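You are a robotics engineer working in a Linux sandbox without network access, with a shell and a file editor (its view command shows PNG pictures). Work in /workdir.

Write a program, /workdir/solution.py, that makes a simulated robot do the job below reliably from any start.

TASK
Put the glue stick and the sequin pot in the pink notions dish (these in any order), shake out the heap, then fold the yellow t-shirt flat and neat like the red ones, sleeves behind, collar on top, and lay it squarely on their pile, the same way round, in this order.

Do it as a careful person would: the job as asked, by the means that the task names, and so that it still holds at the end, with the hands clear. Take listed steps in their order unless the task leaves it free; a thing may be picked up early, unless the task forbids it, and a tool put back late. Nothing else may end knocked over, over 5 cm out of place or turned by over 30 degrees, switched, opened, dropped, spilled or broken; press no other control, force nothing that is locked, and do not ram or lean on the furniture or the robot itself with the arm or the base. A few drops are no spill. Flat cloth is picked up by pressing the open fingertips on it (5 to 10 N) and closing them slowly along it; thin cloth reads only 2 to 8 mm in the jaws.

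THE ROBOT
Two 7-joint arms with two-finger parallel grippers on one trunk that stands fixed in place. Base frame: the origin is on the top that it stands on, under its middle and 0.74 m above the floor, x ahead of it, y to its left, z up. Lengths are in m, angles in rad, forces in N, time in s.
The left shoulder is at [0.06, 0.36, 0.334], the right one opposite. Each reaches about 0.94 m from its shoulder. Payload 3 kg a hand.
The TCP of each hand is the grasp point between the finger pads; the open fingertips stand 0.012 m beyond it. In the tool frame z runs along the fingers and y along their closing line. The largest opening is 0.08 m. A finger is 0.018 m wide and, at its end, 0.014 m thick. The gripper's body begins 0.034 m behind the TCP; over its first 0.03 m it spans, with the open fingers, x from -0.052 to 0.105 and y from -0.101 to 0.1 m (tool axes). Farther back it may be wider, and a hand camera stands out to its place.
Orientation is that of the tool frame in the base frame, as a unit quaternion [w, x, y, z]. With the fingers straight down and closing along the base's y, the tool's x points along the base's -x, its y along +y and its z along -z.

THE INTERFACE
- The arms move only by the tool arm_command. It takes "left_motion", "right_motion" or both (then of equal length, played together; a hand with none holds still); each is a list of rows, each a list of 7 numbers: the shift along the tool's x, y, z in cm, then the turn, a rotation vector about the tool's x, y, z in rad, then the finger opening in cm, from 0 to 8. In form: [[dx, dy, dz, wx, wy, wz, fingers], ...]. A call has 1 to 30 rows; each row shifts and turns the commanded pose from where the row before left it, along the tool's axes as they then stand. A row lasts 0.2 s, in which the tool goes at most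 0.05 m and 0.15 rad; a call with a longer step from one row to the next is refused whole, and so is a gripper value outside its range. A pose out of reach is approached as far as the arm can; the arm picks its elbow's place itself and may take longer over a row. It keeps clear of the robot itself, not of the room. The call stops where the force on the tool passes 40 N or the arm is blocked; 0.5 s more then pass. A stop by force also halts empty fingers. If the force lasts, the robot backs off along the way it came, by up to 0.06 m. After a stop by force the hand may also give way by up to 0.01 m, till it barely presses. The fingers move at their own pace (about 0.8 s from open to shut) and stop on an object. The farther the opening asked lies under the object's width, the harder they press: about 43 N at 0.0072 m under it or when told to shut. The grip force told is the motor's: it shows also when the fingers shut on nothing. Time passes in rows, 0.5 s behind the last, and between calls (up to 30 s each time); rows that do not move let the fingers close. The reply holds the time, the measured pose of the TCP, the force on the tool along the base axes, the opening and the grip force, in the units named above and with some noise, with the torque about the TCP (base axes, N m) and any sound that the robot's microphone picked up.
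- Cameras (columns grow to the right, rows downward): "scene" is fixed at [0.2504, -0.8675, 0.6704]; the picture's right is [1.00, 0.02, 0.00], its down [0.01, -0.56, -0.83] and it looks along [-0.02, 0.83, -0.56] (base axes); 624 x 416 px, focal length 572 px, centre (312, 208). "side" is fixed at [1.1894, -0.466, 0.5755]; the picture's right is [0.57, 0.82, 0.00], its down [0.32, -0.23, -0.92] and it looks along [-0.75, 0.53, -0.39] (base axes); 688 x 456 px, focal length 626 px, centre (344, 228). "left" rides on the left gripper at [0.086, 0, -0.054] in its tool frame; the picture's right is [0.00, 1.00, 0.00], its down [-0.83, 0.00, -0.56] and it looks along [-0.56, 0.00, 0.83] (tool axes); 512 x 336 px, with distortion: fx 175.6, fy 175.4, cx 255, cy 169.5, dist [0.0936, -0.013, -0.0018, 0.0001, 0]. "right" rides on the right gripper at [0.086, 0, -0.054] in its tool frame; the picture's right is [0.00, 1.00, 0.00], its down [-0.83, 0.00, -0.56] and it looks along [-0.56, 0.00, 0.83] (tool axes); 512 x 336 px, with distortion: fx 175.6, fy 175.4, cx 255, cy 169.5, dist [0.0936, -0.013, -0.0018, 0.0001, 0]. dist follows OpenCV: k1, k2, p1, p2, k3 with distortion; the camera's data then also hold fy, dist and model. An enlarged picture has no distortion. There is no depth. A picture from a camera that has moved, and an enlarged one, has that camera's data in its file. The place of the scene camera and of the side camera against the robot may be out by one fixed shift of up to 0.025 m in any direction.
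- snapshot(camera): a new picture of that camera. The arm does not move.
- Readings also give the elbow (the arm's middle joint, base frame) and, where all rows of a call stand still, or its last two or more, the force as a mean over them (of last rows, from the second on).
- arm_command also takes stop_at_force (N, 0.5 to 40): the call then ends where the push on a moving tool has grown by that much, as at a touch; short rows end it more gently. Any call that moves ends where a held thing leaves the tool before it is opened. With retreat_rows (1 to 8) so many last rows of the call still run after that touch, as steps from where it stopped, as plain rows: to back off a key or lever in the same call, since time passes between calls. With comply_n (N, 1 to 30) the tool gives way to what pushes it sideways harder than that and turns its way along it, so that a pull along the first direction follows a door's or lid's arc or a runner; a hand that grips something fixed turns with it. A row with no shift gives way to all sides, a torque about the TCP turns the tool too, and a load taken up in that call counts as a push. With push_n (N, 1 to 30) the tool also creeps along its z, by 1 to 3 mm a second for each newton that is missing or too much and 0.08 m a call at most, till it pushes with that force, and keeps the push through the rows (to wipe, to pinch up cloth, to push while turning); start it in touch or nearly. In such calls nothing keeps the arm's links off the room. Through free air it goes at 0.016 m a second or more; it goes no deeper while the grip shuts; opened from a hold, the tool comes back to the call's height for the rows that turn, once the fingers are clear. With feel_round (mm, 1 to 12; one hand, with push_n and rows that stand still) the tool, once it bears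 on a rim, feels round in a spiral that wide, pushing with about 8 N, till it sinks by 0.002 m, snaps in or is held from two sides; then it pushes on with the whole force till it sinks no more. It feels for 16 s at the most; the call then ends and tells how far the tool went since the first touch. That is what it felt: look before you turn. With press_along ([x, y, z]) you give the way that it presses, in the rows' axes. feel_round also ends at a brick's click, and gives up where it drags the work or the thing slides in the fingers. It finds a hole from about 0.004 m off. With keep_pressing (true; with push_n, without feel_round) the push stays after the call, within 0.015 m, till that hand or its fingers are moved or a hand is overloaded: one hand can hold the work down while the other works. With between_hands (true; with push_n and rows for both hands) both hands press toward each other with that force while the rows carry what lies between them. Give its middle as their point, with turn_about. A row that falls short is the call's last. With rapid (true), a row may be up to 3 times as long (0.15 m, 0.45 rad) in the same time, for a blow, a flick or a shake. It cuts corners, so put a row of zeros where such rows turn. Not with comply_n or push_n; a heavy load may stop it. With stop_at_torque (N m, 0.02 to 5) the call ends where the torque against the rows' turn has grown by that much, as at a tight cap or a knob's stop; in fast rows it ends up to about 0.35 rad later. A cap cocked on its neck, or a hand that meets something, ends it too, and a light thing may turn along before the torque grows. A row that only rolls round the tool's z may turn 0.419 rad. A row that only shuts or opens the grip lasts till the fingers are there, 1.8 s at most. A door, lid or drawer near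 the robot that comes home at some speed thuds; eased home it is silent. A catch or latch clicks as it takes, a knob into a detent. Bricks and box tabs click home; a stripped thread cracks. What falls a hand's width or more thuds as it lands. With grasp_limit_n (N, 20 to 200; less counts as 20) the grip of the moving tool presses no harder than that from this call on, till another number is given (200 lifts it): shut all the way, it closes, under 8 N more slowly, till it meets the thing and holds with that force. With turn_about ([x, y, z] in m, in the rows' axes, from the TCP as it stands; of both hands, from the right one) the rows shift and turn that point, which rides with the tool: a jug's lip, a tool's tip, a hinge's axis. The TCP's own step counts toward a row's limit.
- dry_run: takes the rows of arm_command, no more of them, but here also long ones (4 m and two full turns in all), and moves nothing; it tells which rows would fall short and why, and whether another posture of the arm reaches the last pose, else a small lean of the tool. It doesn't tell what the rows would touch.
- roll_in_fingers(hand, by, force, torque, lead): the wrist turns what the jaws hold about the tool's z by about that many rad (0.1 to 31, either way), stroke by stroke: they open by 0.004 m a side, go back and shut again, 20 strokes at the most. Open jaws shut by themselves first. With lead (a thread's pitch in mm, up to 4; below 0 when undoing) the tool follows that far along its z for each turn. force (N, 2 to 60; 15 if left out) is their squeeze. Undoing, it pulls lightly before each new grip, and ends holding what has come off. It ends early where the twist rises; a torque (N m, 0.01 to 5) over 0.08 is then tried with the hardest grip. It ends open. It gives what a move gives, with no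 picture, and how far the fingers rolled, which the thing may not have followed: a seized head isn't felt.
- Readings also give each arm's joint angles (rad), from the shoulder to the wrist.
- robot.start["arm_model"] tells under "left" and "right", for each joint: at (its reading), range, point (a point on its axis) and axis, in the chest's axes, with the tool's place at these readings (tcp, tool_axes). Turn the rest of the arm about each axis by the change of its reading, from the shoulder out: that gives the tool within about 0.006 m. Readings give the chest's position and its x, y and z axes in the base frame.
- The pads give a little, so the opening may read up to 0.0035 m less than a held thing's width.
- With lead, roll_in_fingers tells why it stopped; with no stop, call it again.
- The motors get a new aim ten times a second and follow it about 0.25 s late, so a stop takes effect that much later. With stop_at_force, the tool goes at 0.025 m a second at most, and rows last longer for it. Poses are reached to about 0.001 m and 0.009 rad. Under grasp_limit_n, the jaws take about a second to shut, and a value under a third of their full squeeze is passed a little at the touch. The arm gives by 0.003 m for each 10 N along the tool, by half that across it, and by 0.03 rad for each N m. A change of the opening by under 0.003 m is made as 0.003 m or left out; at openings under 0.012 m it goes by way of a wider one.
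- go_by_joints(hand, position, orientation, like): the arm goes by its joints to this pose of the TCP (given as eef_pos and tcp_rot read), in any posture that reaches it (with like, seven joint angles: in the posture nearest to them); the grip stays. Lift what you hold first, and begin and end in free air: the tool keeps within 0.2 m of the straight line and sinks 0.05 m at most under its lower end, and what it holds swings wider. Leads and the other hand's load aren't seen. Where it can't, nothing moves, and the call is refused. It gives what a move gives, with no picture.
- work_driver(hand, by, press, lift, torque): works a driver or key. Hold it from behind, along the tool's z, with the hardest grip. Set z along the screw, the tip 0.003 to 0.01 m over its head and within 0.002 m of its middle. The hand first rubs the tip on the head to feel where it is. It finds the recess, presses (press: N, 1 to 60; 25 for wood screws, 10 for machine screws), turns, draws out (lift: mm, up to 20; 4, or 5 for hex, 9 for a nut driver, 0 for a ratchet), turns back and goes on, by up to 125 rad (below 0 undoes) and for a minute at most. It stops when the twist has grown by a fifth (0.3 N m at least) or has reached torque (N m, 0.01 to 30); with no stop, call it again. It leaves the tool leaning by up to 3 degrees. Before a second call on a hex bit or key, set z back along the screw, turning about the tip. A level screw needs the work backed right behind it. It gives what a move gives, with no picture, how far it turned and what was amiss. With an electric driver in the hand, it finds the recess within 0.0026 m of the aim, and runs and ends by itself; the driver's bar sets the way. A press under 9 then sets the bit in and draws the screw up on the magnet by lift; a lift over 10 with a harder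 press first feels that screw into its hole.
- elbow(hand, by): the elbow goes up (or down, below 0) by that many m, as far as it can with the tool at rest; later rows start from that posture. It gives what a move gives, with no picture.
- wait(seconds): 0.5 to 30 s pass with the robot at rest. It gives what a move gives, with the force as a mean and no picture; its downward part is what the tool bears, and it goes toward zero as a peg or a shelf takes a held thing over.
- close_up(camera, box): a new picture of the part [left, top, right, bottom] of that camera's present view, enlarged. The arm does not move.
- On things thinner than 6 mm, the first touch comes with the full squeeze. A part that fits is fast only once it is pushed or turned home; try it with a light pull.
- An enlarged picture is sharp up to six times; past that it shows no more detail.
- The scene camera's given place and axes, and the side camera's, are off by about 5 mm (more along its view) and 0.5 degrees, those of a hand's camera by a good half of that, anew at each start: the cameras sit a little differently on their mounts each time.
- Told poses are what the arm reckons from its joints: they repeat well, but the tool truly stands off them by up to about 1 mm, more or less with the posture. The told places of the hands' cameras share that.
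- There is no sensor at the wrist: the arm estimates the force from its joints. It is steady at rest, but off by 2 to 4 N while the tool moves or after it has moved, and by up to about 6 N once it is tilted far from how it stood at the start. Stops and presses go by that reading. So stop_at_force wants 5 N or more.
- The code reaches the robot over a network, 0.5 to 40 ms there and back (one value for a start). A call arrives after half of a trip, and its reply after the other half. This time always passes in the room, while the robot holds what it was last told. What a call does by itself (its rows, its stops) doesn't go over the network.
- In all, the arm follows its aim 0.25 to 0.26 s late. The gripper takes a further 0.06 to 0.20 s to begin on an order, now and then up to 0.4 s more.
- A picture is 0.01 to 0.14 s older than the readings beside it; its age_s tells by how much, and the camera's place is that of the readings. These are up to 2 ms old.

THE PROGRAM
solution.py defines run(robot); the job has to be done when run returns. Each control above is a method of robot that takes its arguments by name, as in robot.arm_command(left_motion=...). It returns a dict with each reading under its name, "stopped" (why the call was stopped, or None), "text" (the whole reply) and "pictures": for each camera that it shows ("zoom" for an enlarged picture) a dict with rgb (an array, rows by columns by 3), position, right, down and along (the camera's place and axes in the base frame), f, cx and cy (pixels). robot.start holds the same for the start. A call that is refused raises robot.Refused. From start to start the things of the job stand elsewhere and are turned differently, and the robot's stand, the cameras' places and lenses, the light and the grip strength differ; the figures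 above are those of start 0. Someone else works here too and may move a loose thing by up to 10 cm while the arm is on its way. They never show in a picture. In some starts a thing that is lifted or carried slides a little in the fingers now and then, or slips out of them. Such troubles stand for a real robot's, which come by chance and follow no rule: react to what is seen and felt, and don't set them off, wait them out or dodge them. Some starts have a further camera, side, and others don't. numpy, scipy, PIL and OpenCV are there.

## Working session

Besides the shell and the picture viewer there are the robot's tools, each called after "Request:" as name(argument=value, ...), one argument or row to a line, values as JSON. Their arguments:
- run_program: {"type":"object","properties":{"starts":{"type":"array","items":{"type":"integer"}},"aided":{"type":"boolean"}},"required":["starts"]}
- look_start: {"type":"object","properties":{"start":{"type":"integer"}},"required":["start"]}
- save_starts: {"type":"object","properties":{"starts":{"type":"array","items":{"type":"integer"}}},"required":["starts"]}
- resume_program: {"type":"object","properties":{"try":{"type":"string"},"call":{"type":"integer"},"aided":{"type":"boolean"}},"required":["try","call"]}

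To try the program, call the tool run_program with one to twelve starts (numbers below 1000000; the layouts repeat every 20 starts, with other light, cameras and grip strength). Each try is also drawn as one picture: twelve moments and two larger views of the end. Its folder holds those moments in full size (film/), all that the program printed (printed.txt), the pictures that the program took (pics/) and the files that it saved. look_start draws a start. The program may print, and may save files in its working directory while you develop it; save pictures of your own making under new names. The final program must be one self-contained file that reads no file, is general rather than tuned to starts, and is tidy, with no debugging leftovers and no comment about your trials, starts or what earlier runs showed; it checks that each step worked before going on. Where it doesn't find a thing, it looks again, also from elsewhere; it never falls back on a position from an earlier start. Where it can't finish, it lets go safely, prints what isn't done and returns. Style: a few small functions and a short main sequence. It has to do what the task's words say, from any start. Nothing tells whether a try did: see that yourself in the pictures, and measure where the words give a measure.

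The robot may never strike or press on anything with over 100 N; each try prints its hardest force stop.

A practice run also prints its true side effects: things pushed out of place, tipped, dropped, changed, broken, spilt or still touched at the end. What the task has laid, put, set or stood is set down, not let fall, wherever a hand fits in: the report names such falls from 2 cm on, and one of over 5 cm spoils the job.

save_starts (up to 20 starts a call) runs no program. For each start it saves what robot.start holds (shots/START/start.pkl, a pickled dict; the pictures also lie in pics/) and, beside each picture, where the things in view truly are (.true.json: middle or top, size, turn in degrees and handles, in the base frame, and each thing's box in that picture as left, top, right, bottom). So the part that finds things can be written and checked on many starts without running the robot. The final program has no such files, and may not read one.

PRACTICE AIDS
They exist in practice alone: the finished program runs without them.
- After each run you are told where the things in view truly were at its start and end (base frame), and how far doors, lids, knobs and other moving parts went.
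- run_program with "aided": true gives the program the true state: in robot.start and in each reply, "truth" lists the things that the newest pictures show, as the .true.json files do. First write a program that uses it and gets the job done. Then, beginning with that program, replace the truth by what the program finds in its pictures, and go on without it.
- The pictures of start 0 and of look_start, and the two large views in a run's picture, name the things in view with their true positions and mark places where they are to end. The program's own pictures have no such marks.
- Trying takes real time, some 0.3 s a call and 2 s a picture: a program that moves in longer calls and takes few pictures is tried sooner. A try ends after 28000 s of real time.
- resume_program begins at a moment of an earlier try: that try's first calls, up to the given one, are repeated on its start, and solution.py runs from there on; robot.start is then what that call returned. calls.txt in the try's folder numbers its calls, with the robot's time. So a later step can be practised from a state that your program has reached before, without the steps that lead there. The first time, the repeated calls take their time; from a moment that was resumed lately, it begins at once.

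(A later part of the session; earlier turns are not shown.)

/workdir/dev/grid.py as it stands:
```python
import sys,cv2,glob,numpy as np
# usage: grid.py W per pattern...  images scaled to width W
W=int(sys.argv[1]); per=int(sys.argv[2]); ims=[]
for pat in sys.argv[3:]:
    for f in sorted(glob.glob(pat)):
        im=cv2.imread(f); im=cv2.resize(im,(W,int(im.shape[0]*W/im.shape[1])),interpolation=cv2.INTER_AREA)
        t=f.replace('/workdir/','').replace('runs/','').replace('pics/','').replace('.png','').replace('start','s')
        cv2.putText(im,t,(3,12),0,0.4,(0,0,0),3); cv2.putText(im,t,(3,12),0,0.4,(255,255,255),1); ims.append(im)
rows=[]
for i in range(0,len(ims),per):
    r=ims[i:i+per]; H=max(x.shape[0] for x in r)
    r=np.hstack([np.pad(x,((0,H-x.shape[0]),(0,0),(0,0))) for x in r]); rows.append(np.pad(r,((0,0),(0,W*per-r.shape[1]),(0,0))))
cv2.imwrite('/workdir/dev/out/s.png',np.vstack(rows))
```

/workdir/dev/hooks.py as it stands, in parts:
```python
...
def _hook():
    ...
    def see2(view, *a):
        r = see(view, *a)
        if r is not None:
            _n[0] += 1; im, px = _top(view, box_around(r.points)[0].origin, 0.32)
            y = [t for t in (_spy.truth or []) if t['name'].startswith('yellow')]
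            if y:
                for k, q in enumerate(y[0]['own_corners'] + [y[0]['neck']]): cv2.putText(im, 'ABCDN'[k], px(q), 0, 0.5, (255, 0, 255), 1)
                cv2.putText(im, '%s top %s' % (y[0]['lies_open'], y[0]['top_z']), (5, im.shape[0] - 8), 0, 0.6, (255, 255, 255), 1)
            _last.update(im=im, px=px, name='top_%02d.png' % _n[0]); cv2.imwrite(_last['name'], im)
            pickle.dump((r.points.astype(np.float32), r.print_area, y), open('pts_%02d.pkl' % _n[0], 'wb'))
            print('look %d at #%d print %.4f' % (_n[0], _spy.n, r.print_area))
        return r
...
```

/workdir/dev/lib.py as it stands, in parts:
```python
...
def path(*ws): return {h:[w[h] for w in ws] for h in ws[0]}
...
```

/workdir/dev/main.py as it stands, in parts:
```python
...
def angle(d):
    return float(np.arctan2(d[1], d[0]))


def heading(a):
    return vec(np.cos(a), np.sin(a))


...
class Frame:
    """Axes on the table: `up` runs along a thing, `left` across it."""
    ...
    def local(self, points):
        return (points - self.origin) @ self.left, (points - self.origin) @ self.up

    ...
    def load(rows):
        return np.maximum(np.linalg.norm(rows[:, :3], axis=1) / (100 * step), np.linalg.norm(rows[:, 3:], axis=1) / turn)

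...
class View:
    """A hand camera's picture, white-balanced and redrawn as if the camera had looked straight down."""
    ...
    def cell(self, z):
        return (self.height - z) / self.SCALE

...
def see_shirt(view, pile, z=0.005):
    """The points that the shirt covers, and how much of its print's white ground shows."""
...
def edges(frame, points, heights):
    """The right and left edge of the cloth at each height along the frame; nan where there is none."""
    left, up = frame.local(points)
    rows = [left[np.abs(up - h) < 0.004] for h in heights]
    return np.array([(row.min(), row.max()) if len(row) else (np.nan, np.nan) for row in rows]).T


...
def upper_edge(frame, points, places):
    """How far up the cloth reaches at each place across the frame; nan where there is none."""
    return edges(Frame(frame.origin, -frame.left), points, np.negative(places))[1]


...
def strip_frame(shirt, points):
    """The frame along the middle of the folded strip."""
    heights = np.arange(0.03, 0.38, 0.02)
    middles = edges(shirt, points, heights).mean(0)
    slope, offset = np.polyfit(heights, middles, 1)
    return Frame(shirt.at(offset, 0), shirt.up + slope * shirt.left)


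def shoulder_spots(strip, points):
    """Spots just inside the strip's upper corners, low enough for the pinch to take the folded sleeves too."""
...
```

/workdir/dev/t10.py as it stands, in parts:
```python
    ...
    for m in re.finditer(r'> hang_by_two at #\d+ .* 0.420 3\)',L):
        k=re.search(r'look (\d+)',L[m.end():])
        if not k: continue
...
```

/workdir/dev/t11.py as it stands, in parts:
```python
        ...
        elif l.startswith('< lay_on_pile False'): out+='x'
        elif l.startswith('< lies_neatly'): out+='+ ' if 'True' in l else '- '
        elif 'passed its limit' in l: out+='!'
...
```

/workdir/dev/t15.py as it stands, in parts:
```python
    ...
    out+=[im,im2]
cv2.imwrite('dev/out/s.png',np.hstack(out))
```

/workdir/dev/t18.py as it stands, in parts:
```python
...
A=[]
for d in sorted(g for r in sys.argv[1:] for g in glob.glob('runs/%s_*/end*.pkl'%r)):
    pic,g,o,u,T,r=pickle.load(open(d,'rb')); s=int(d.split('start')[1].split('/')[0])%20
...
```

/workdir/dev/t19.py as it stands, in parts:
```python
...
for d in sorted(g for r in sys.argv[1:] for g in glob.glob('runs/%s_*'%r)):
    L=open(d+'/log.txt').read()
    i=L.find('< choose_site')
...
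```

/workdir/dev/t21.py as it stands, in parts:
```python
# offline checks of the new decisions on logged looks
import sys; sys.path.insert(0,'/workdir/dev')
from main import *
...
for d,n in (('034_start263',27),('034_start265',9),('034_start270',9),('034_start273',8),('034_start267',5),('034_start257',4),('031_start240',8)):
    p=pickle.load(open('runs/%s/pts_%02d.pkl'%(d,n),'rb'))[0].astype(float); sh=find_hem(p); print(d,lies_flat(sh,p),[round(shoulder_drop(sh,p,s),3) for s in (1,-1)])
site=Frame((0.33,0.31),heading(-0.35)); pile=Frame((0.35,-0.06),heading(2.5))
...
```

```bash
cd /workdir && cat > dev/t23.py <<'E'
import sys; sys.path.insert(0,'/workdir/dev')
from main import *
import glob,pickle
ims=[]
H=np.arange(-0.085,0.09,0.005)
for d in sorted(g for r in sys.argv[1:] for g in glob.glob('runs/%s_*/end*.pkl'%r)):
    pic,g,o,u,T,r=pickle.load(open(d,'rb')); pile=Frame(o,u); v=View(pic,g); c=see_shirt(v,pile,0.054); p=c.points
    k=int(d[-5]); 
    if d[5:8] in('034','035') and k%2: continue
    E=np.abs(edges(pile,p,H)); out=[]
    for e in E:
        if np.isnan(e).any(): out+=[99,99]; continue
        res=e-np.polyval(np.polyfit(H,e,1),H); out+=[np.ptp(res)*1000,(e.max()-np.median(e))*1000]
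    y=[t for t in T or [] if t['name'].startswith('yellow')]; s=''
    if y: s=str(np.round(1000*pile.local(np.array(y[0]['own_corners'][2:])[:,:2])[0]).astype(int))
    name=d[5:].replace('start','').replace('/end',':').replace('.pkl','')
    print(name,int(r),'ptp',np.round(out[0::2]).astype(int),'max-med',np.round(out[1::2]).astype(int),s)
    L,U=np.meshgrid(np.arange(0.14,-0.14,-0.0016),np.arange(-0.15,0.15,0.0016)); q=pile.origin+L[...,None]*pile.left*-1+U[...,None]*pile.up
    rc=((q-v.foot)/v.cell(0.054)+360).astype(np.float32); im=np.ascontiguousarray(np.clip(cv2.remap(v.rgb,rc[...,1],rc[...,0],1)*255,0,255).astype(np.uint8)[:,:,::-1])
    cv2.putText(im,'%s %d'%(name[2:],r),(2,10),0,0.38,(255,255,255),1); cv2.putText(im,'%d %d'%tuple(out[0::2]),(2,183),0,0.4,(255,255,255),1); ims.append(im)
while len(ims)%9: ims.append(ims[0]*0)
cv2.imwrite('dev/out/s.png',np.vstack([np.hstack(ims[i:i+9]) for i in range(0,len(ims),9)]))
E
python3 dev/t23.py 031 034 035
```

```text
031_200:1 1 ptp [8 5] max-med [8 3] [ -7 -32]
031_204:1 1 ptp [17  5] max-med [8 2] [-61 -30]
031_206:1 0 ptp [22  4] max-med [2 0] [-24  37]
031_217:1 1 ptp [10  4] max-med [3 5] [-84  70]
031_220:1 1 ptp [6 7] max-med [3 3] [ -6 -32]
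031_224:1 1 ptp [3 3] max-med [5 2] [-57 -48]
031_237:1 1 ptp [13  3] max-med [2 2] [ -8 -39]
031_238:1 1 ptp [6 3] max-med [ 4 10] [ 21 -40]
031_240:1 1 ptp [19  5] max-med [5 3] [-32 -34]
031_244:1 1 ptp [4 5] max-med [5 5] [ 25 -41]
031_257:1 0 ptp [5 2] max-med [2 3] [-90 -20]
034_243:2 1 ptp [9 3] max-med [3 6] [-90  49]
034_257:2 0 ptp [17  4] max-med [6 6] [-82  64]
034_261:2 1 ptp [14  3] max-med [5 1] [ 24 -45]
034_266:2 0 ptp [5 5] max-med [16  7] [-78 -34]
034_267:2 1 ptp [4 8] max-med [9 3] [ 16 -41]
034_270:2 1 ptp [2 3] max-med [4 2] [ -1 -42]
034_273:2 1 ptp [3 7] max-med [11  7] [12  9]
034_278:2 1 ptp [17  5] max-med [12  7] [-29 -26]
035_282:2 0 ptp [8 4] max-med [11  5] 
035_282:4 1 ptp [4 4] max-med [2 9] 
035_283:2 1 ptp [22  3] max-med [12  4] 
035_285:2 0 ptp [35  4] max-med [17  2] 
035_285:4 1 ptp [4 9] max-med [9 7] 
035_286:2 1 ptp [6 5] max-med [5 2] 
035_288:2 1 ptp [5 3] max-med [8 2] 
035_289:2 1 ptp [5 4] max-med [6 1] 
035_291:2 1 ptp [3 4] max-med [6 3] 
035_294:2 1 ptp [7 2] max-med [13  2] 
035_295:2 1 ptp [7 6] max-med [2 4] 
035_297:2 1 ptp [10  9] max-med [3 3] 
035_298:2 1 ptp [17  4] max-med [5 5] 
035_299:2 0 ptp [ 3 19] max-med [11  7] 
035_299:4 1 ptp [4 6] max-med [8 2] 
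```

View /workdir/dev/out/s.png

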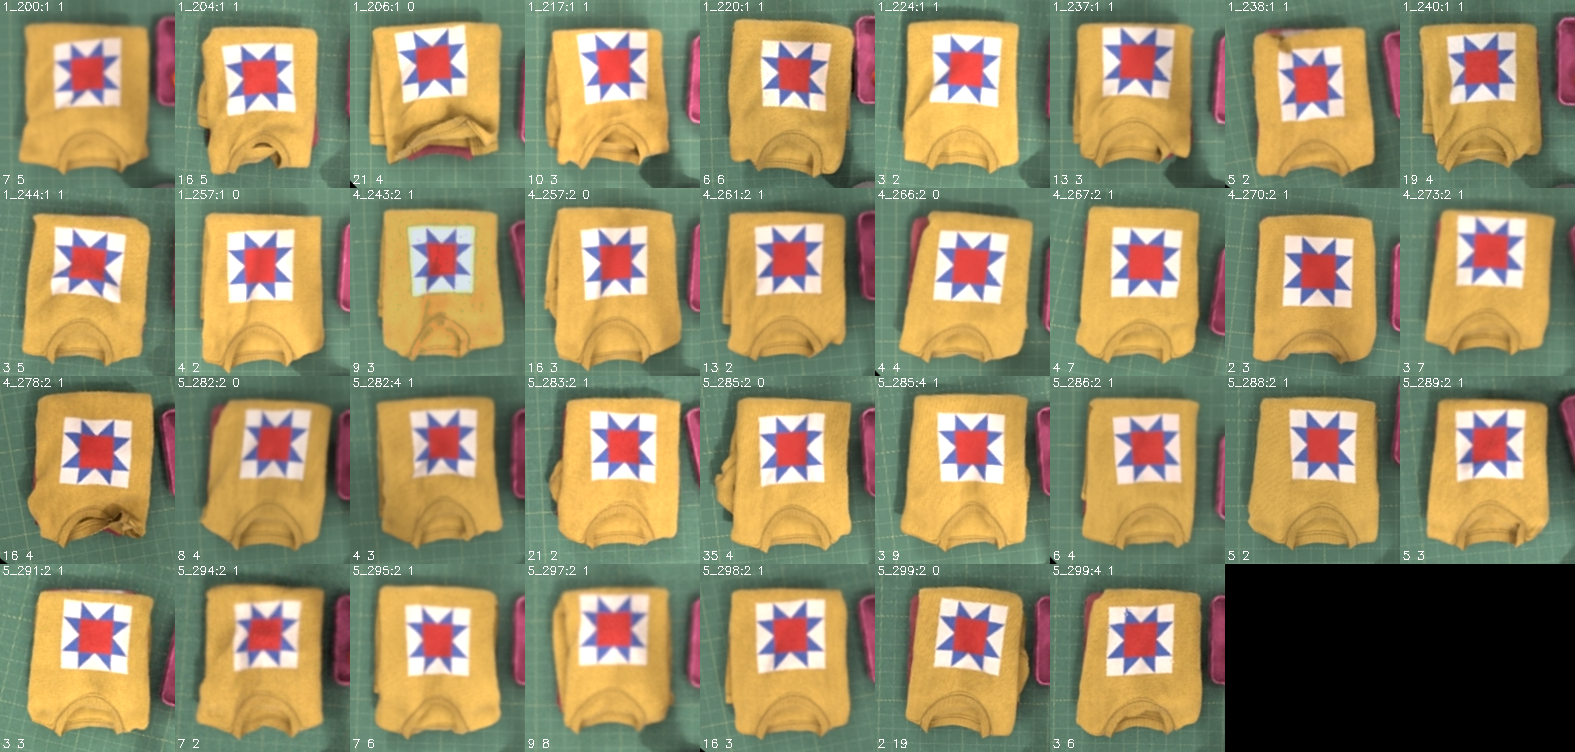

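```bash
cd /workdir && cat > dev/t24.py <<'E'
import sys; sys.path.insert(0,'/workdir/dev')
from main import *
import glob,pickle,re
rows=[]
for d in sorted(g for r in sys.argv[1:] for g in glob.glob('runs/%s_*'%r)):
    L=open(d+'/log.txt').read()
    for m in re.finditer(r'< take_by_shoulders F\(([-\d.]+),([-\d.]+),([-\d.]+)\)',L):
        n=int(re.findall(r'look (\d+)',L[:m.start()])[-1]); k=L[:m.start()].count('< lies_neatly')+1
        try: pic,g,o,u,T,r=pickle.load(open(d+'/end%d.pkl'%k,'rb'))
        except: continue
        p,a,y=pickle.load(open(d+'/pts_%02d.pkl'%n,'rb')); p=p.astype(float)
        sh=strip_frame(Frame((float(m[1]),float(m[2])),heading(np.radians(float(m[3])))),p); pile=Frame(o,u)
        E=edges(sh,p,[0.03,0.2,0.36]); mid=E.mean(0); w=E[1]-E[0]
        sp=shoulder_spots(sh,p); tops=upper_edge(sh,p,[0.07,-0.07])
        c=see_shirt(View(pic,g),pile,0.054).points; F=edges(pile,c,[-0.08,0.08]); fm=F.mean(0)
        Y=[t for t in T or [] if t['name'].startswith('yellow')]; hem=np.nan
        if y and Y: hem=pile.local(np.array(Y[0]['own_corners'][:2])[:,:2])[0].mean()+sh.local(np.array(y[0]['own_corners'][:2])[:,:2])[0].mean()
        gaps=re.findall(r'pinch True \[([\d.]+), ([\d.]+)\]',L[:m.start()])[-1]
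        row=np.r_[mid,w,tops[0]-tops[1],fm,hem]*1000; rows.append(np.r_[row,float(gaps[0]),float(gaps[1])])
        print(d[5:].replace('start',''),k,'strip mid',row[:3].round(),'w',row[3:6].round(),'topdiff %.0f'%row[6],'fold,collar',row[7:9].round(),'hem %.0f'%row[9],gaps,'pile %.0f'%np.degrees(angle(u)))
R=np.array(rows); print(np.nanmean(R,0).round(1),np.nanstd(R,0).round(1)); ok=~np.isnan(R[:,:9]).any(1)
print('corr with fold',[round(np.corrcoef(R[ok,i],R[ok,7])[0,1],2) for i in (0,1,2,3,4,5,6,8,10,11)])
E
python3 dev/t24.py 031 034 035 | tr -s ' '
```

```text
031_200 1 strip mid [ 1. 2. -1.] w [168. 176. 203.] topdiff -0 fold,collar [ 0. -6.] hem 1 ('7.1', '6.4') pile 134
031_204 1 strip mid [-1. 0. 1.] w [165. 176. 177.] topdiff 4 fold,collar [-5. -5.] hem -12 ('6.8', '6.2') pile 140
031_206 1 strip mid [ 2. -1. 1.] w [182. 178. 178.] topdiff 5 fold,collar [-3. -6.] hem 13 ('4.7', '3.6') pile 180
031_217 1 strip mid [-0. 0. -1.] w [155. 170. 177.] topdiff 13 fold,collar [-10. -7.] hem -25 ('7.3', '3.9') pile 135
031_220 1 strip mid [-1. 2. -3.] w [184. 181. 181.] topdiff -9 fold,collar [ 8. -1.] hem -2 ('5.2', '5.2') pile 133
031_224 1 strip mid [ 4. -4. 2.] w [183. 166. 181.] topdiff -3 fold,collar [-2. -4.] hem 5 ('4.0', '4.3') pile 140
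031_237 1 strip mid [ 4. -1. 2.] w [157. 166. 177.] topdiff 7 fold,collar [-6. -7.] hem -30 ('4.6', '4.2') pile 135
031_238 1 strip mid [-1. 0. -1.] w [176. 178. 184.] topdiff 13 fold,collar [-5. 5.] hem -17 ('4.4', '4.1') pile 169
031_240 1 strip mid [-0. 1. -2.] w [183. 175. 178.] topdiff 12 fold,collar [-14. 1.] hem -27 ('6.8', '5.5') pile 134
031_244 1 strip mid [ 2. -0. 0.] w [163. 177. 190.] topdiff -3 fold,collar [ 5. -7.] hem -4 ('4.4', '4.0') pile 140
031_257 1 strip mid [-1. 0. -2.] w [177. 181. 196.] topdiff 12 fold,collar [-1. 0.] hem -11 ('4.8', '4.1') pile 135
034_243 1 strip mid [ 2. -1. 0.] w [164. 172. 182.] topdiff 8 fold,collar [3. 7.] hem 12 ('6.1', '4.5') pile 177
034_257 1 strip mid [ 1. 1. -1.] w [181. 182. 193.] topdiff 11 fold,collar [1. 6.] hem -7 ('6.2', '3.8') pile 135
034_261 1 strip mid [-2. 2. -3.] w [165. 169. 177.] topdiff 12 fold,collar [-2. -1.] hem -19 ('7.2', '4.2') pile 129
034_266 1 strip mid [1. 0. 0.] w [166. 173. 186.] topdiff 15 fold,collar [23. 2.] hem 23 ('4.3', '4.0') pile 180
034_267 1 strip mid [-1. 1. -1.] w [173. 176. 177.] topdiff 7 fold,collar [ 7. -1.] hem 9 ('6.7', '4.1') pile 146
034_270 1 strip mid [-1. 1. -2.] w [178. 178. 187.] topdiff -0 fold,collar [5. 3.] hem 6 ('4.9', '3.4') pile 142
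034_273 1 strip mid [ 2. -2. 3.] w [177. 179. 182.] topdiff -3 fold,collar [14. -2.] hem 11 ('4.4', '6.0') pile 136
034_278 1 strip mid [-1. -0. -1.] w [162. 183. 186.] topdiff -27 fold,collar [ 9. 57.] hem -8 ('2.0', '6.2') pile 170
035_282 1 strip mid [ 1. -0. 0.] w [166. 168. 180.] topdiff -0 fold,collar [17. -2.] hem nan ('6.5', '4.3') pile 131
035_282 3 strip mid [ 1. 1. -1.] w [173. 180. 186.] topdiff -5 fold,collar [-1. 5.] hem nan ('6.4', '4.7') pile 130
035_283 1 strip mid [-2. 2. -2.] w [139. 170. 186.] topdiff -8 fold,collar [17. 7.] hem nan ('5.9', '4.3') pile 177
035_285 1 strip mid [-0. -0. -0.] w [191. 188. 185.] topdiff -3 fold,collar [8. 5.] hem nan ('4.4', '3.9') pile 129
035_285 3 strip mid [ 0. 1. -1.] w [184. 188. 193.] topdiff -23 fold,collar [11. 5.] hem nan ('4.2', '6.8') pile 129
035_286 1 strip mid [ 1. -1. 1.] w [179. 171. 165.] topdiff -15 fold,collar [7. 3.] hem nan ('4.1', '6.1') pile 180
035_288 1 strip mid [ 0. 0. -0.] w [179. 186. 199.] topdiff -18 fold,collar [10. 1.] hem nan ('4.4', '4.0') pile 135
035_289 1 strip mid [-1. 0. -1.] w [173. 181. 192.] topdiff -1 fold,collar [ 6. -3.] hem nan ('5.0', '6.7') pile 130
035_291 1 strip mid [-0. 1. -2.] w [178. 179. 185.] topdiff -6 fold,collar [9. 5.] hem nan ('6.7', '3.7') pile 149
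035_294 1 strip mid [1. 0. 0.] w [158. 176. 195.] topdiff 2 fold,collar [ 4. -4.] hem nan ('4.8', '3.6') pile 139
035_295 1 strip mid [-1. 1. -1.] w [177. 185. 193.] topdiff 0 fold,collar [-1. 1.] hem nan ('6.5', '6.5') pile 137
035_297 1 strip mid [-6. 2. -3.] w [188. 189. 158.] topdiff 2 fold,collar [-1. 5.] hem nan ('3.7', '6.5') pile 135
035_298 1 strip mid [ 0. -3. 1.] w [160. 176. 174.] topdiff 6 fold,collar [1. 5.] hem nan ('4.0', '4.2') pile 169
035_299 1 strip mid [ 2. -1. 0.] w [166. 174. 171.] topdiff -4 fold,collar [12. -0.] hem nan ('6.2', '4.7') pile 136
035_299 3 strip mid [-1. -0. 1.] w [179. 186. 188.] topdiff 1 fold,collar [14. 2.] hem nan ('5.0', '4.3') pile 136
[ 2.000e-01 1.000e-01 -5.000e-01 1.720e+02 1.775e+02 1.836e+02
 0.000e+00 4.100e+00 2.000e+00 -4.300e+00 5.300e+00 4.800e+00] [ 1.9 1.4 1.4 10.9 6.2 9.2 10. 8. 10.4 14.5 1.2 1.1]
corr with fold [np.float64(-0.0), np.float64(-0.01), np.float64(0.18), np.float64(-0.09), np.float64(0.14), np.float64(0.17), np.float64(-0.44), np.float64(0.2), np.float64(-0.26), np.float64(-0.03)]
```

```bash
cd /workdir && python3 dev/grid.py 220 7 'runs/035_start294/top_0*.png' 'runs/035_start294/top_1*.png' 'runs/035_start294/top_2[0-8].png' 'runs/035_start288/top_0*.png' 'runs/035_start288/top_1[0-4].png'
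```

```text
(no output)
```

View /workdir/dev/out/s.png

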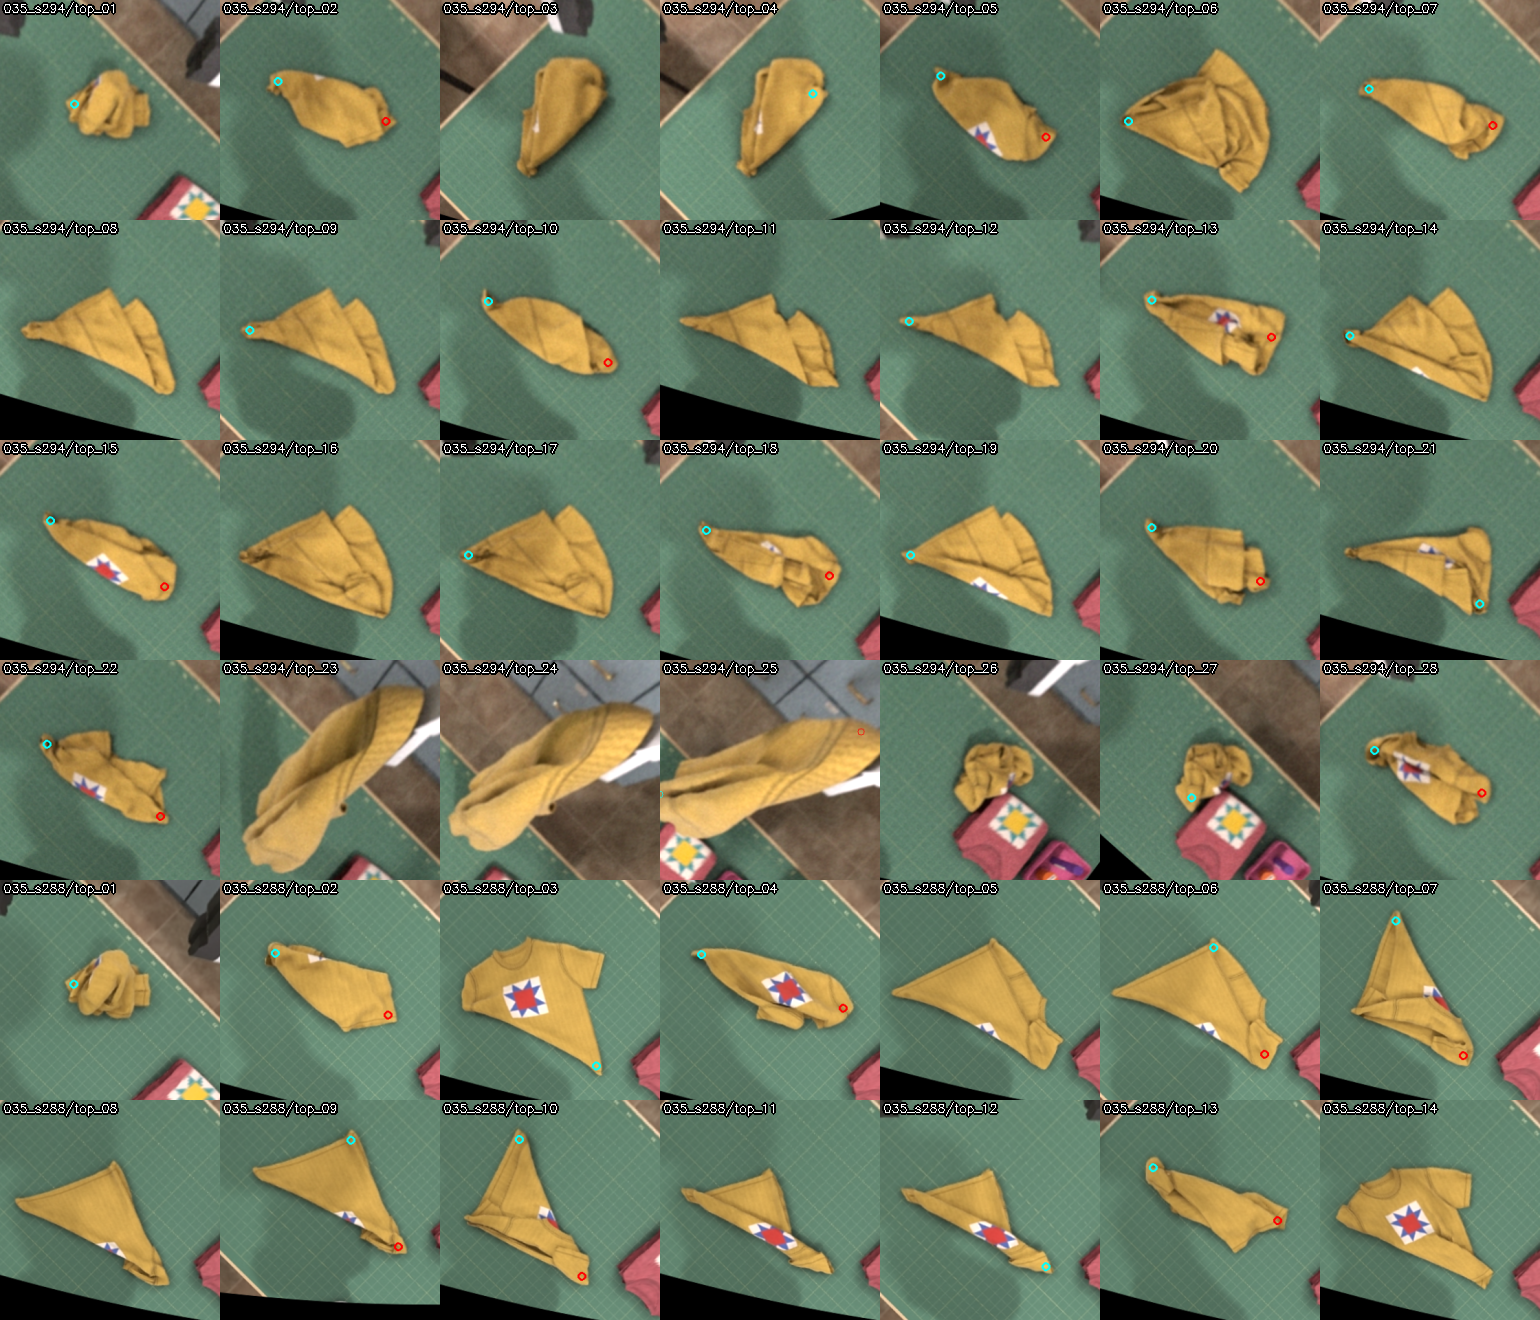

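```bash
cd /workdir && sed -n '/^look 22 /,/^look 28 /p' runs/035_start294/log.txt | sed 's/ q\[[^]]*\]//g' | cut -c1-150; ls runs/035_start294/pics | sed -n 38,50p
```

```text
look 22 at #300 print 0.0000
< find_hem None
> hang_by_two at #300 ( {[0.636, 0.528] [0.427, 0.199]} 0.330 4)
   #301 n20 t614 l [0.635, 0.528, 0.017] g39.8 F[0, 0, 0] r [0.423, 0.199, 0.016] g39.6 F[-2, 0, 1]
   #302 n1 t614 l [0.635, 0.528, 0.016] g39.8 F[0, 0, 2] r [0.423, 0.199, 0.015] g39.5 F[-2, 0, 3]
   #303 n1 t615 l [0.635, 0.528, 0.016] g39.8 F[-1, 0, 4] r [0.423, 0.199, 0.015] g39.5 F[-2, 0, 3]
   #304 n1 t616 l [0.635, 0.528, 0.015] g39.9 F[-1, 0, 5] r [0.423, 0.199, 0.015] g39.5 F[-2, 0, 5]
  pressed l lean 0.00 dz -2.1 F 5 r lean 0.00 dz -2.4 F 5
   #305 n1 t621 l [0.635, 0.529, 0.016] g4.6 F[0, 2, 6] r [0.424, 0.199, 0.015] g2.9 F[-1, -1, 6]
  pinch True [4.6, 2.9]
   #306 n10 t624 l [0.635, 0.429, 0.428] g4.6 F[1, -1, -1] r [0.479, 0.092, 0.428] g2.9 F[0, 1, 0]
   #307 n2 t627 l [0.662, 0.482, 0.429] g4.5 F[-2, -5, 0] r [0.453, 0.038, 0.431] g2.9 F[1, 5, 0]
  ! #307 stopped in row 2 (left hand): the force on the tool changed by as much as was asked; the commanded pose now lies on the row's line, as far al
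   #308 n1 t628 l [0.656, 0.473, 0.43] g4.5 F[0, -1, 0] r [0.46, 0.047, 0.429] g2.9 F[0, 1, 1]
   #309 n10 t630 l [0.656, 0.473, 0.45] g4.6 F[0, -2, 0] r [0.46, 0.048, 0.449] g2.9 F[0, 3, 0]
   #310 n23 t636 l [0.508, 0.578, 0.021] g4.6 F[0, -2, 1] r [0.309, 0.152, 0.021] g2.9 F[0, 1, 0]
   #311 n1 t637 l [0.508, 0.578, 0.021] g24.6 F[0, 0, 0] r [0.309, 0.152, 0.021] g24.9 F[-1, 0, 0]
   #312 n3 t638 l [0.485, 0.588, 0.11] g24.6 F[-1, -1, -1] r [0.286, 0.162, 0.11] g24.9 F[0, 0, 0]
< hang_by_two True
   #313 n17 t642 r [0.362, -0.501, 0.418] g79.9 F[-1, 1, 1]
   #314 n15 t645 l [0.513, 0.25, 0.469] g79.9 F[1, -2, -2]
   #315 n0 t647 l [0.516, 0.25, 0.47] g79.9 F[0, -2, -2]
look 23 at #316 print 0.0000
   #317 n6 t649 l [0.607, 0.075, 0.47] g79.9 F[-1, -2, -2]
look 24 at #318 print 0.0000
   #319 n4 t651 l [0.533, -0.04, 0.47] g79.9 F[-1, -2, -2]
look 25 at #320 print 0.0000
< find_hem None
> hang_by_two at #320 ( {[0.53, -0.016] [0.711, -0.603]} 0.330 4)
   #321 n15 t655 l [0.531, -0.016, 0.028] g40.2 F[-3, 4, 23] r [0.712, -0.602, 0.018] g40.0 F[-2, 0, 1]
   #322 n1 t656 l [0.531, -0.015, 0.029] g40.2 F[-2, 2, 19] r [0.712, -0.602, 0.016] g40.0 F[-1, 1, 1]
   #323 n1 t656 l [0.531, -0.015, 0.03] g40.2 F[-1, 2, 14] r [0.712, -0.602, 0.014] g40.0 F[-1, 0, 1]
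   #324 n1 t657 l [0.531, -0.015, 0.03] g40.0 F[-1, 1, 10] r [0.712, -0.602, 0.015] g40.0 F[-2, 0, 1]
   #325 n1 t658 l [0.531, -0.015, 0.031] g40.0 F[-1, 1, 9] r [0.712, -0.602, 0.015] g40.0 F[-2, 0, 1]
  pressed l lean 0.00 dz 13.4 F 9 r lean 0.00 dz -2.5 F 1
   #326 n1 t659 l [0.531, -0.015, 0.032] g7.4 F[0, 0, 9] r [0.712, -0.602, 0.015] g0.0 F[-1, 0, 1]
   #327 n1 t660 l [0.531, -0.015, 0.033] g7.3 F[0, -1, 5] r [0.712, -0.602, 0.018] g0.0 F[-1, 0, 1]
   #328 n1 t662 l [0.532, -0.014, 0.034] g40.0 F[2, 0, 3] r [0.712, -0.602, 0.018] g40.0 F[-1, 0, 1]
   #329 n3 t664 l [0.53, -0.015, 0.121] g40.2 F[0, 1, -1] r [0.712, -0.602, 0.109] g40.0 F[-3, 1, 0]
  pinch False [40.2, 40.0]
< hang_by_two False
   #330 n13 t667 r [0.36, -0.501, 0.42] g79.9 F[-1, 0, 0]
   #331 n10 t669 l [0.514, 0.251, 0.47] g79.9 F[2, -1, -1]
look 26 at #332 print 0.0000
   #333 n7 t672 l [0.485, -0.008, 0.469] g79.9 F[0, -1, 0]
look 27 at #334 print 0.0000
< find_hem None
> hang_by_one at #334 ( [0.431, 0.032] [0.973, -0.229])
   #335 n12 t675 l [0.43, 0.033, 0.019] g40.0 F[0, 1, 4]
   #336 n1 t676 l [0.43, 0.033, 0.019] g40.0 F[0, 1, 5]
  pressed l lean 0.00 dz 1.2 F 5
   #337 n1 t677 l [0.43, 0.032, 0.018] g4.3 F[0, 2, 6]
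  pinch True [4.3]
   #338 n14 t680 l [0.551, 0.244, 0.578] g4.1 F[0, -1, -1]
   #339 n10 t684 l [0.551, 0.242, 0.598] g4.1 F[0, -2, -1]
   #340 n22 t689 l [0.655, 0.511, 0.022] g4.1 F[0, -1, 1]
   #341 n1 t694 l [0.655, 0.511, 0.021] g50.3 F[0, 0, 0]
   #342 n3 t695 l [0.654, 0.51, 0.11] g50.3 F[0, 0, -2]
< hang_by_one True
   #343 n11 t698 l [0.517, 0.25, 0.47] g79.9 F[3, -1, 1]
look 28 at #344 print 0.0000
049_left.png
051_left.json
051_left.png
059_left.json
059_left.png
066_left.json
066_left.png
068_left.json
068_left.png
070_left.json
070_left.png
073_left.json
073_left.png
```

```bash
cd /workdir && ls runs/035_start294/pics | grep -E "^(30|31|32|33)[0-9].*png"; python3 dev/grid.py 500 3 'runs/035_start294/pics/30*_left.png' 'runs/035_start294/pics/31*_left.png' 'runs/035_start294/pics/32*_left.png' 'runs/035_start294/pics/33*_left.png'; grep -n "stops so far\|thud\|sound" runs/035_start294/log.txt | head
```

```text
308_left.png
318_left.png
334_left.png
```

View /workdir/dev/out/s.png

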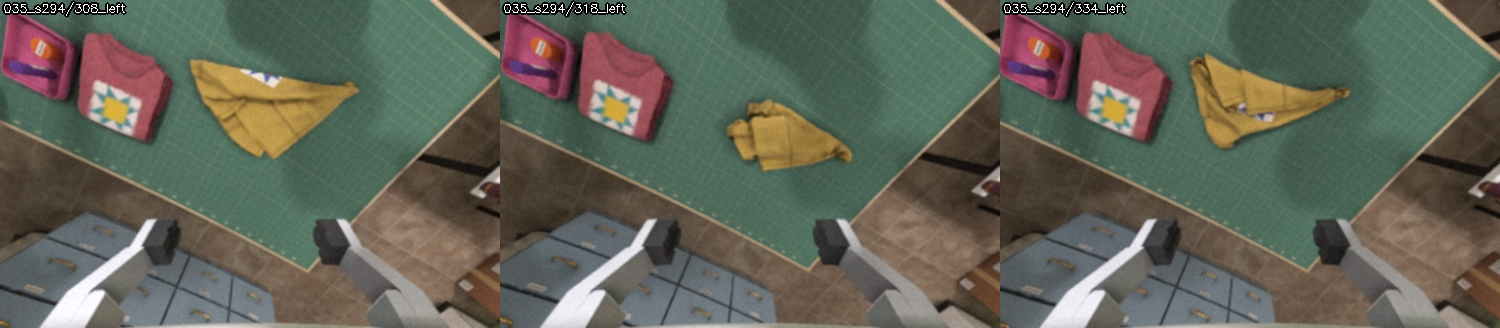

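```bash
cd /workdir && ls runs/035_start294/pics | grep -E "^(34|35|36|37)[0-9].*png" | tr '\n' ' '; python3 dev/grid.py 500 3 'runs/035_start294/pics/3[4-7]*_left.png'
```

```text
345_left.png 362_left.png 364_left.png 366_left.png 379_left.png 
```

View /workdir/dev/out/s.png

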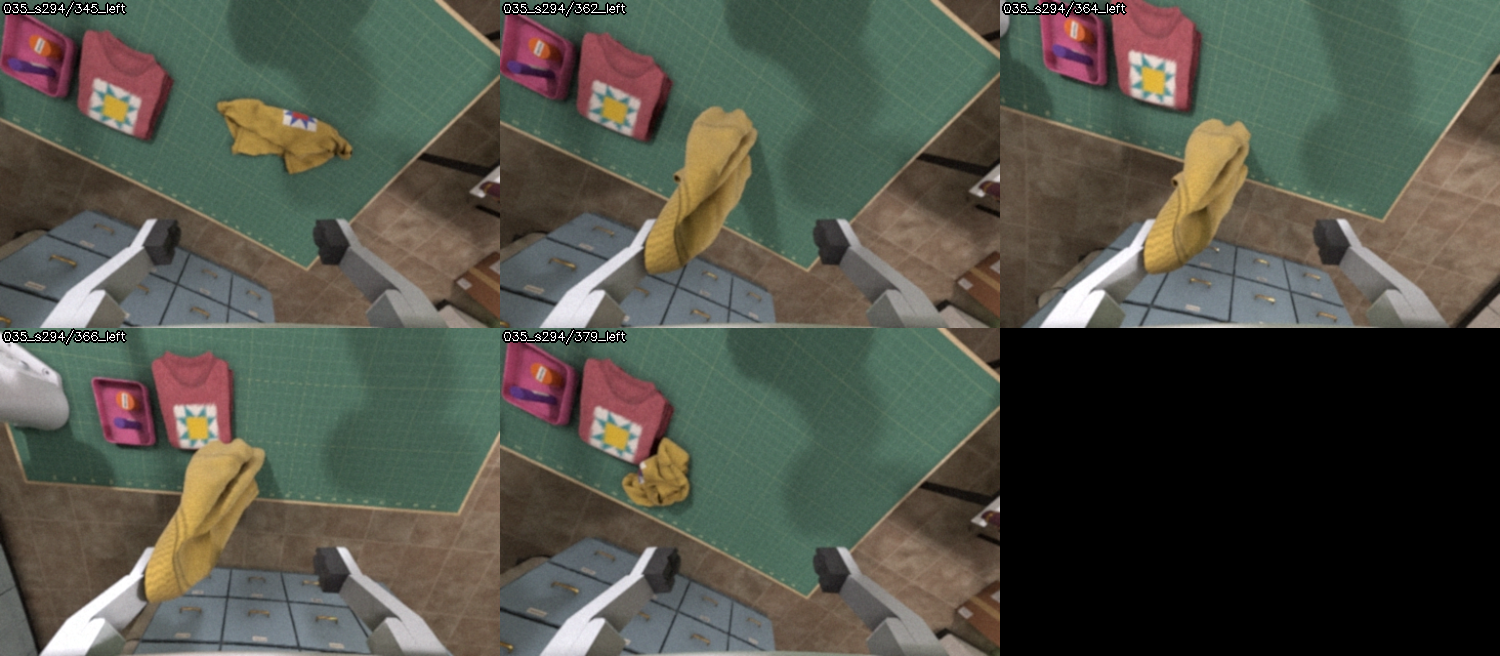

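```bash
cd /workdir && awk 'NR<4' runs/035_start294/calls.txt | cut -c1-200; grep -n -E "63[5-9]\.|64[0-9]\." runs/035_start294/calls.txt | cut -c1-120; cat > dev/t25.py <<'E'
import sys,glob,numpy as np,cv2
sys.path.insert(0,'dev'); from t13 import load
ims=[];R=[]
for d in sorted(glob.glob('runs/035_*')+glob.glob('runs/034_*')):
    for cam in ('left','right'):
        fs=sorted(glob.glob(d+'/pics/*_%s.png'%cam))
        if not fs: continue
        p=load(fs[0]); row=int(p['cy']+0.41*p['f']); cols=[int(p['cx']+s*0.49*p['f']) for s in (-1,1)]
        im=p['rgb'][:,:,::-1].copy()
        for c in cols: cv2.rectangle(im,(c-4,row-4),(c+4,row+4),(0,0,255),1)
        ims.append(np.hstack([im[205:280,135:205],im[205:280,305:375]]))
        for f in fs:
            p=load(f); m=[p['rgb'][row-4:row+5,c-4:c+5].mean((0,1)) for c in cols]; R.append((max(x[0]/x[2] for x in m),f))
R.sort(); print(len(R)); [print(round(r,2),f) for r,f in R[-14:]]
while len(ims)%10: ims.append(ims[0]*0)
cv2.imwrite('dev/out/s.png',np.vstack([np.hstack(ims[i:i+10]) for i in range(0,len(ims),10)]))
E
python3 dev/t25.py; grep -n "opening=\|opening)" dev/main.py
```

```text
1 2.5 s arm_command
2 5.0 s arm_command
3 5.0 s snapshot
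310:310 635.5 s arm_command
311:311 636.6 s arm_command
312:312 637.7 s arm_command
313:313 641.6 s arm_command
314:314 645.3 s arm_command
315:315 647.2 s go_by_joints
316:316 647.2 s snapshot
317:317 649.0 s arm_command
318:318 649.0 s snapshot
1118
1.37 runs/034_start266/pics/000_right.png
1.37 runs/034_start266/pics/071_left.png
1.37 runs/034_start266/pics/047_left.png
1.4 runs/035_start283/pics/061_left.png
1.4 runs/035_start289/pics/060_left.png
1.46 runs/035_start294/pics/059_left.png
1.49 runs/034_start267/pics/059_left.png
1.54 runs/035_start291/pics/059_left.png
1.56 runs/034_start273/pics/060_left.png
1.59 runs/034_start263/pics/071_left.png
1.62 runs/034_start243/pics/062_left.png
2.37 runs/035_start294/pics/366_left.png
2.38 runs/035_start294/pics/364_left.png
2.41 runs/035_start294/pics/362_left.png
294:    def move(self, ways, step=0.048, rest=0, opening=None, **options):
300:            self.opening[hand] = self.opening[hand] if opening is None else float(opening)
316:        self.opening.update({hand: float(opening) for hand in hands})
317:        self.send({hand: [[0] * 6 + [float(opening)]] for hand in hands}, **options)
321:        self.grip(hands, opening)
328:    def travel(self, hand, p, yaw, tilt, opening=8):
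330:        self.move({hand: [self.raised(hand, 0.16), (p, yaw, tilt)]}, opening=opening)
352:    def look(self, centre, z=0.47, lead=-0.035, opening=8):
359:        self.travel(LEFT, p, angle(outward), tilt, opening)
446:    bot.move({LEFT: [(above + vec(0, 0, 0.05), yaw, tilt), (above, yaw, tilt)]}, opening=7.5)
625:    if not bot.move(ways, opening=opening) or any(dist(bot.place(hand), ways[hand][-1][0]) > 0.015 for hand in poses):
647:    bot.let_go(poses, opening)
704:def hang_by_two(bot, site, spots, drop, opening):
707:    if poses is None or not pinch(bot, poses, opening):
```

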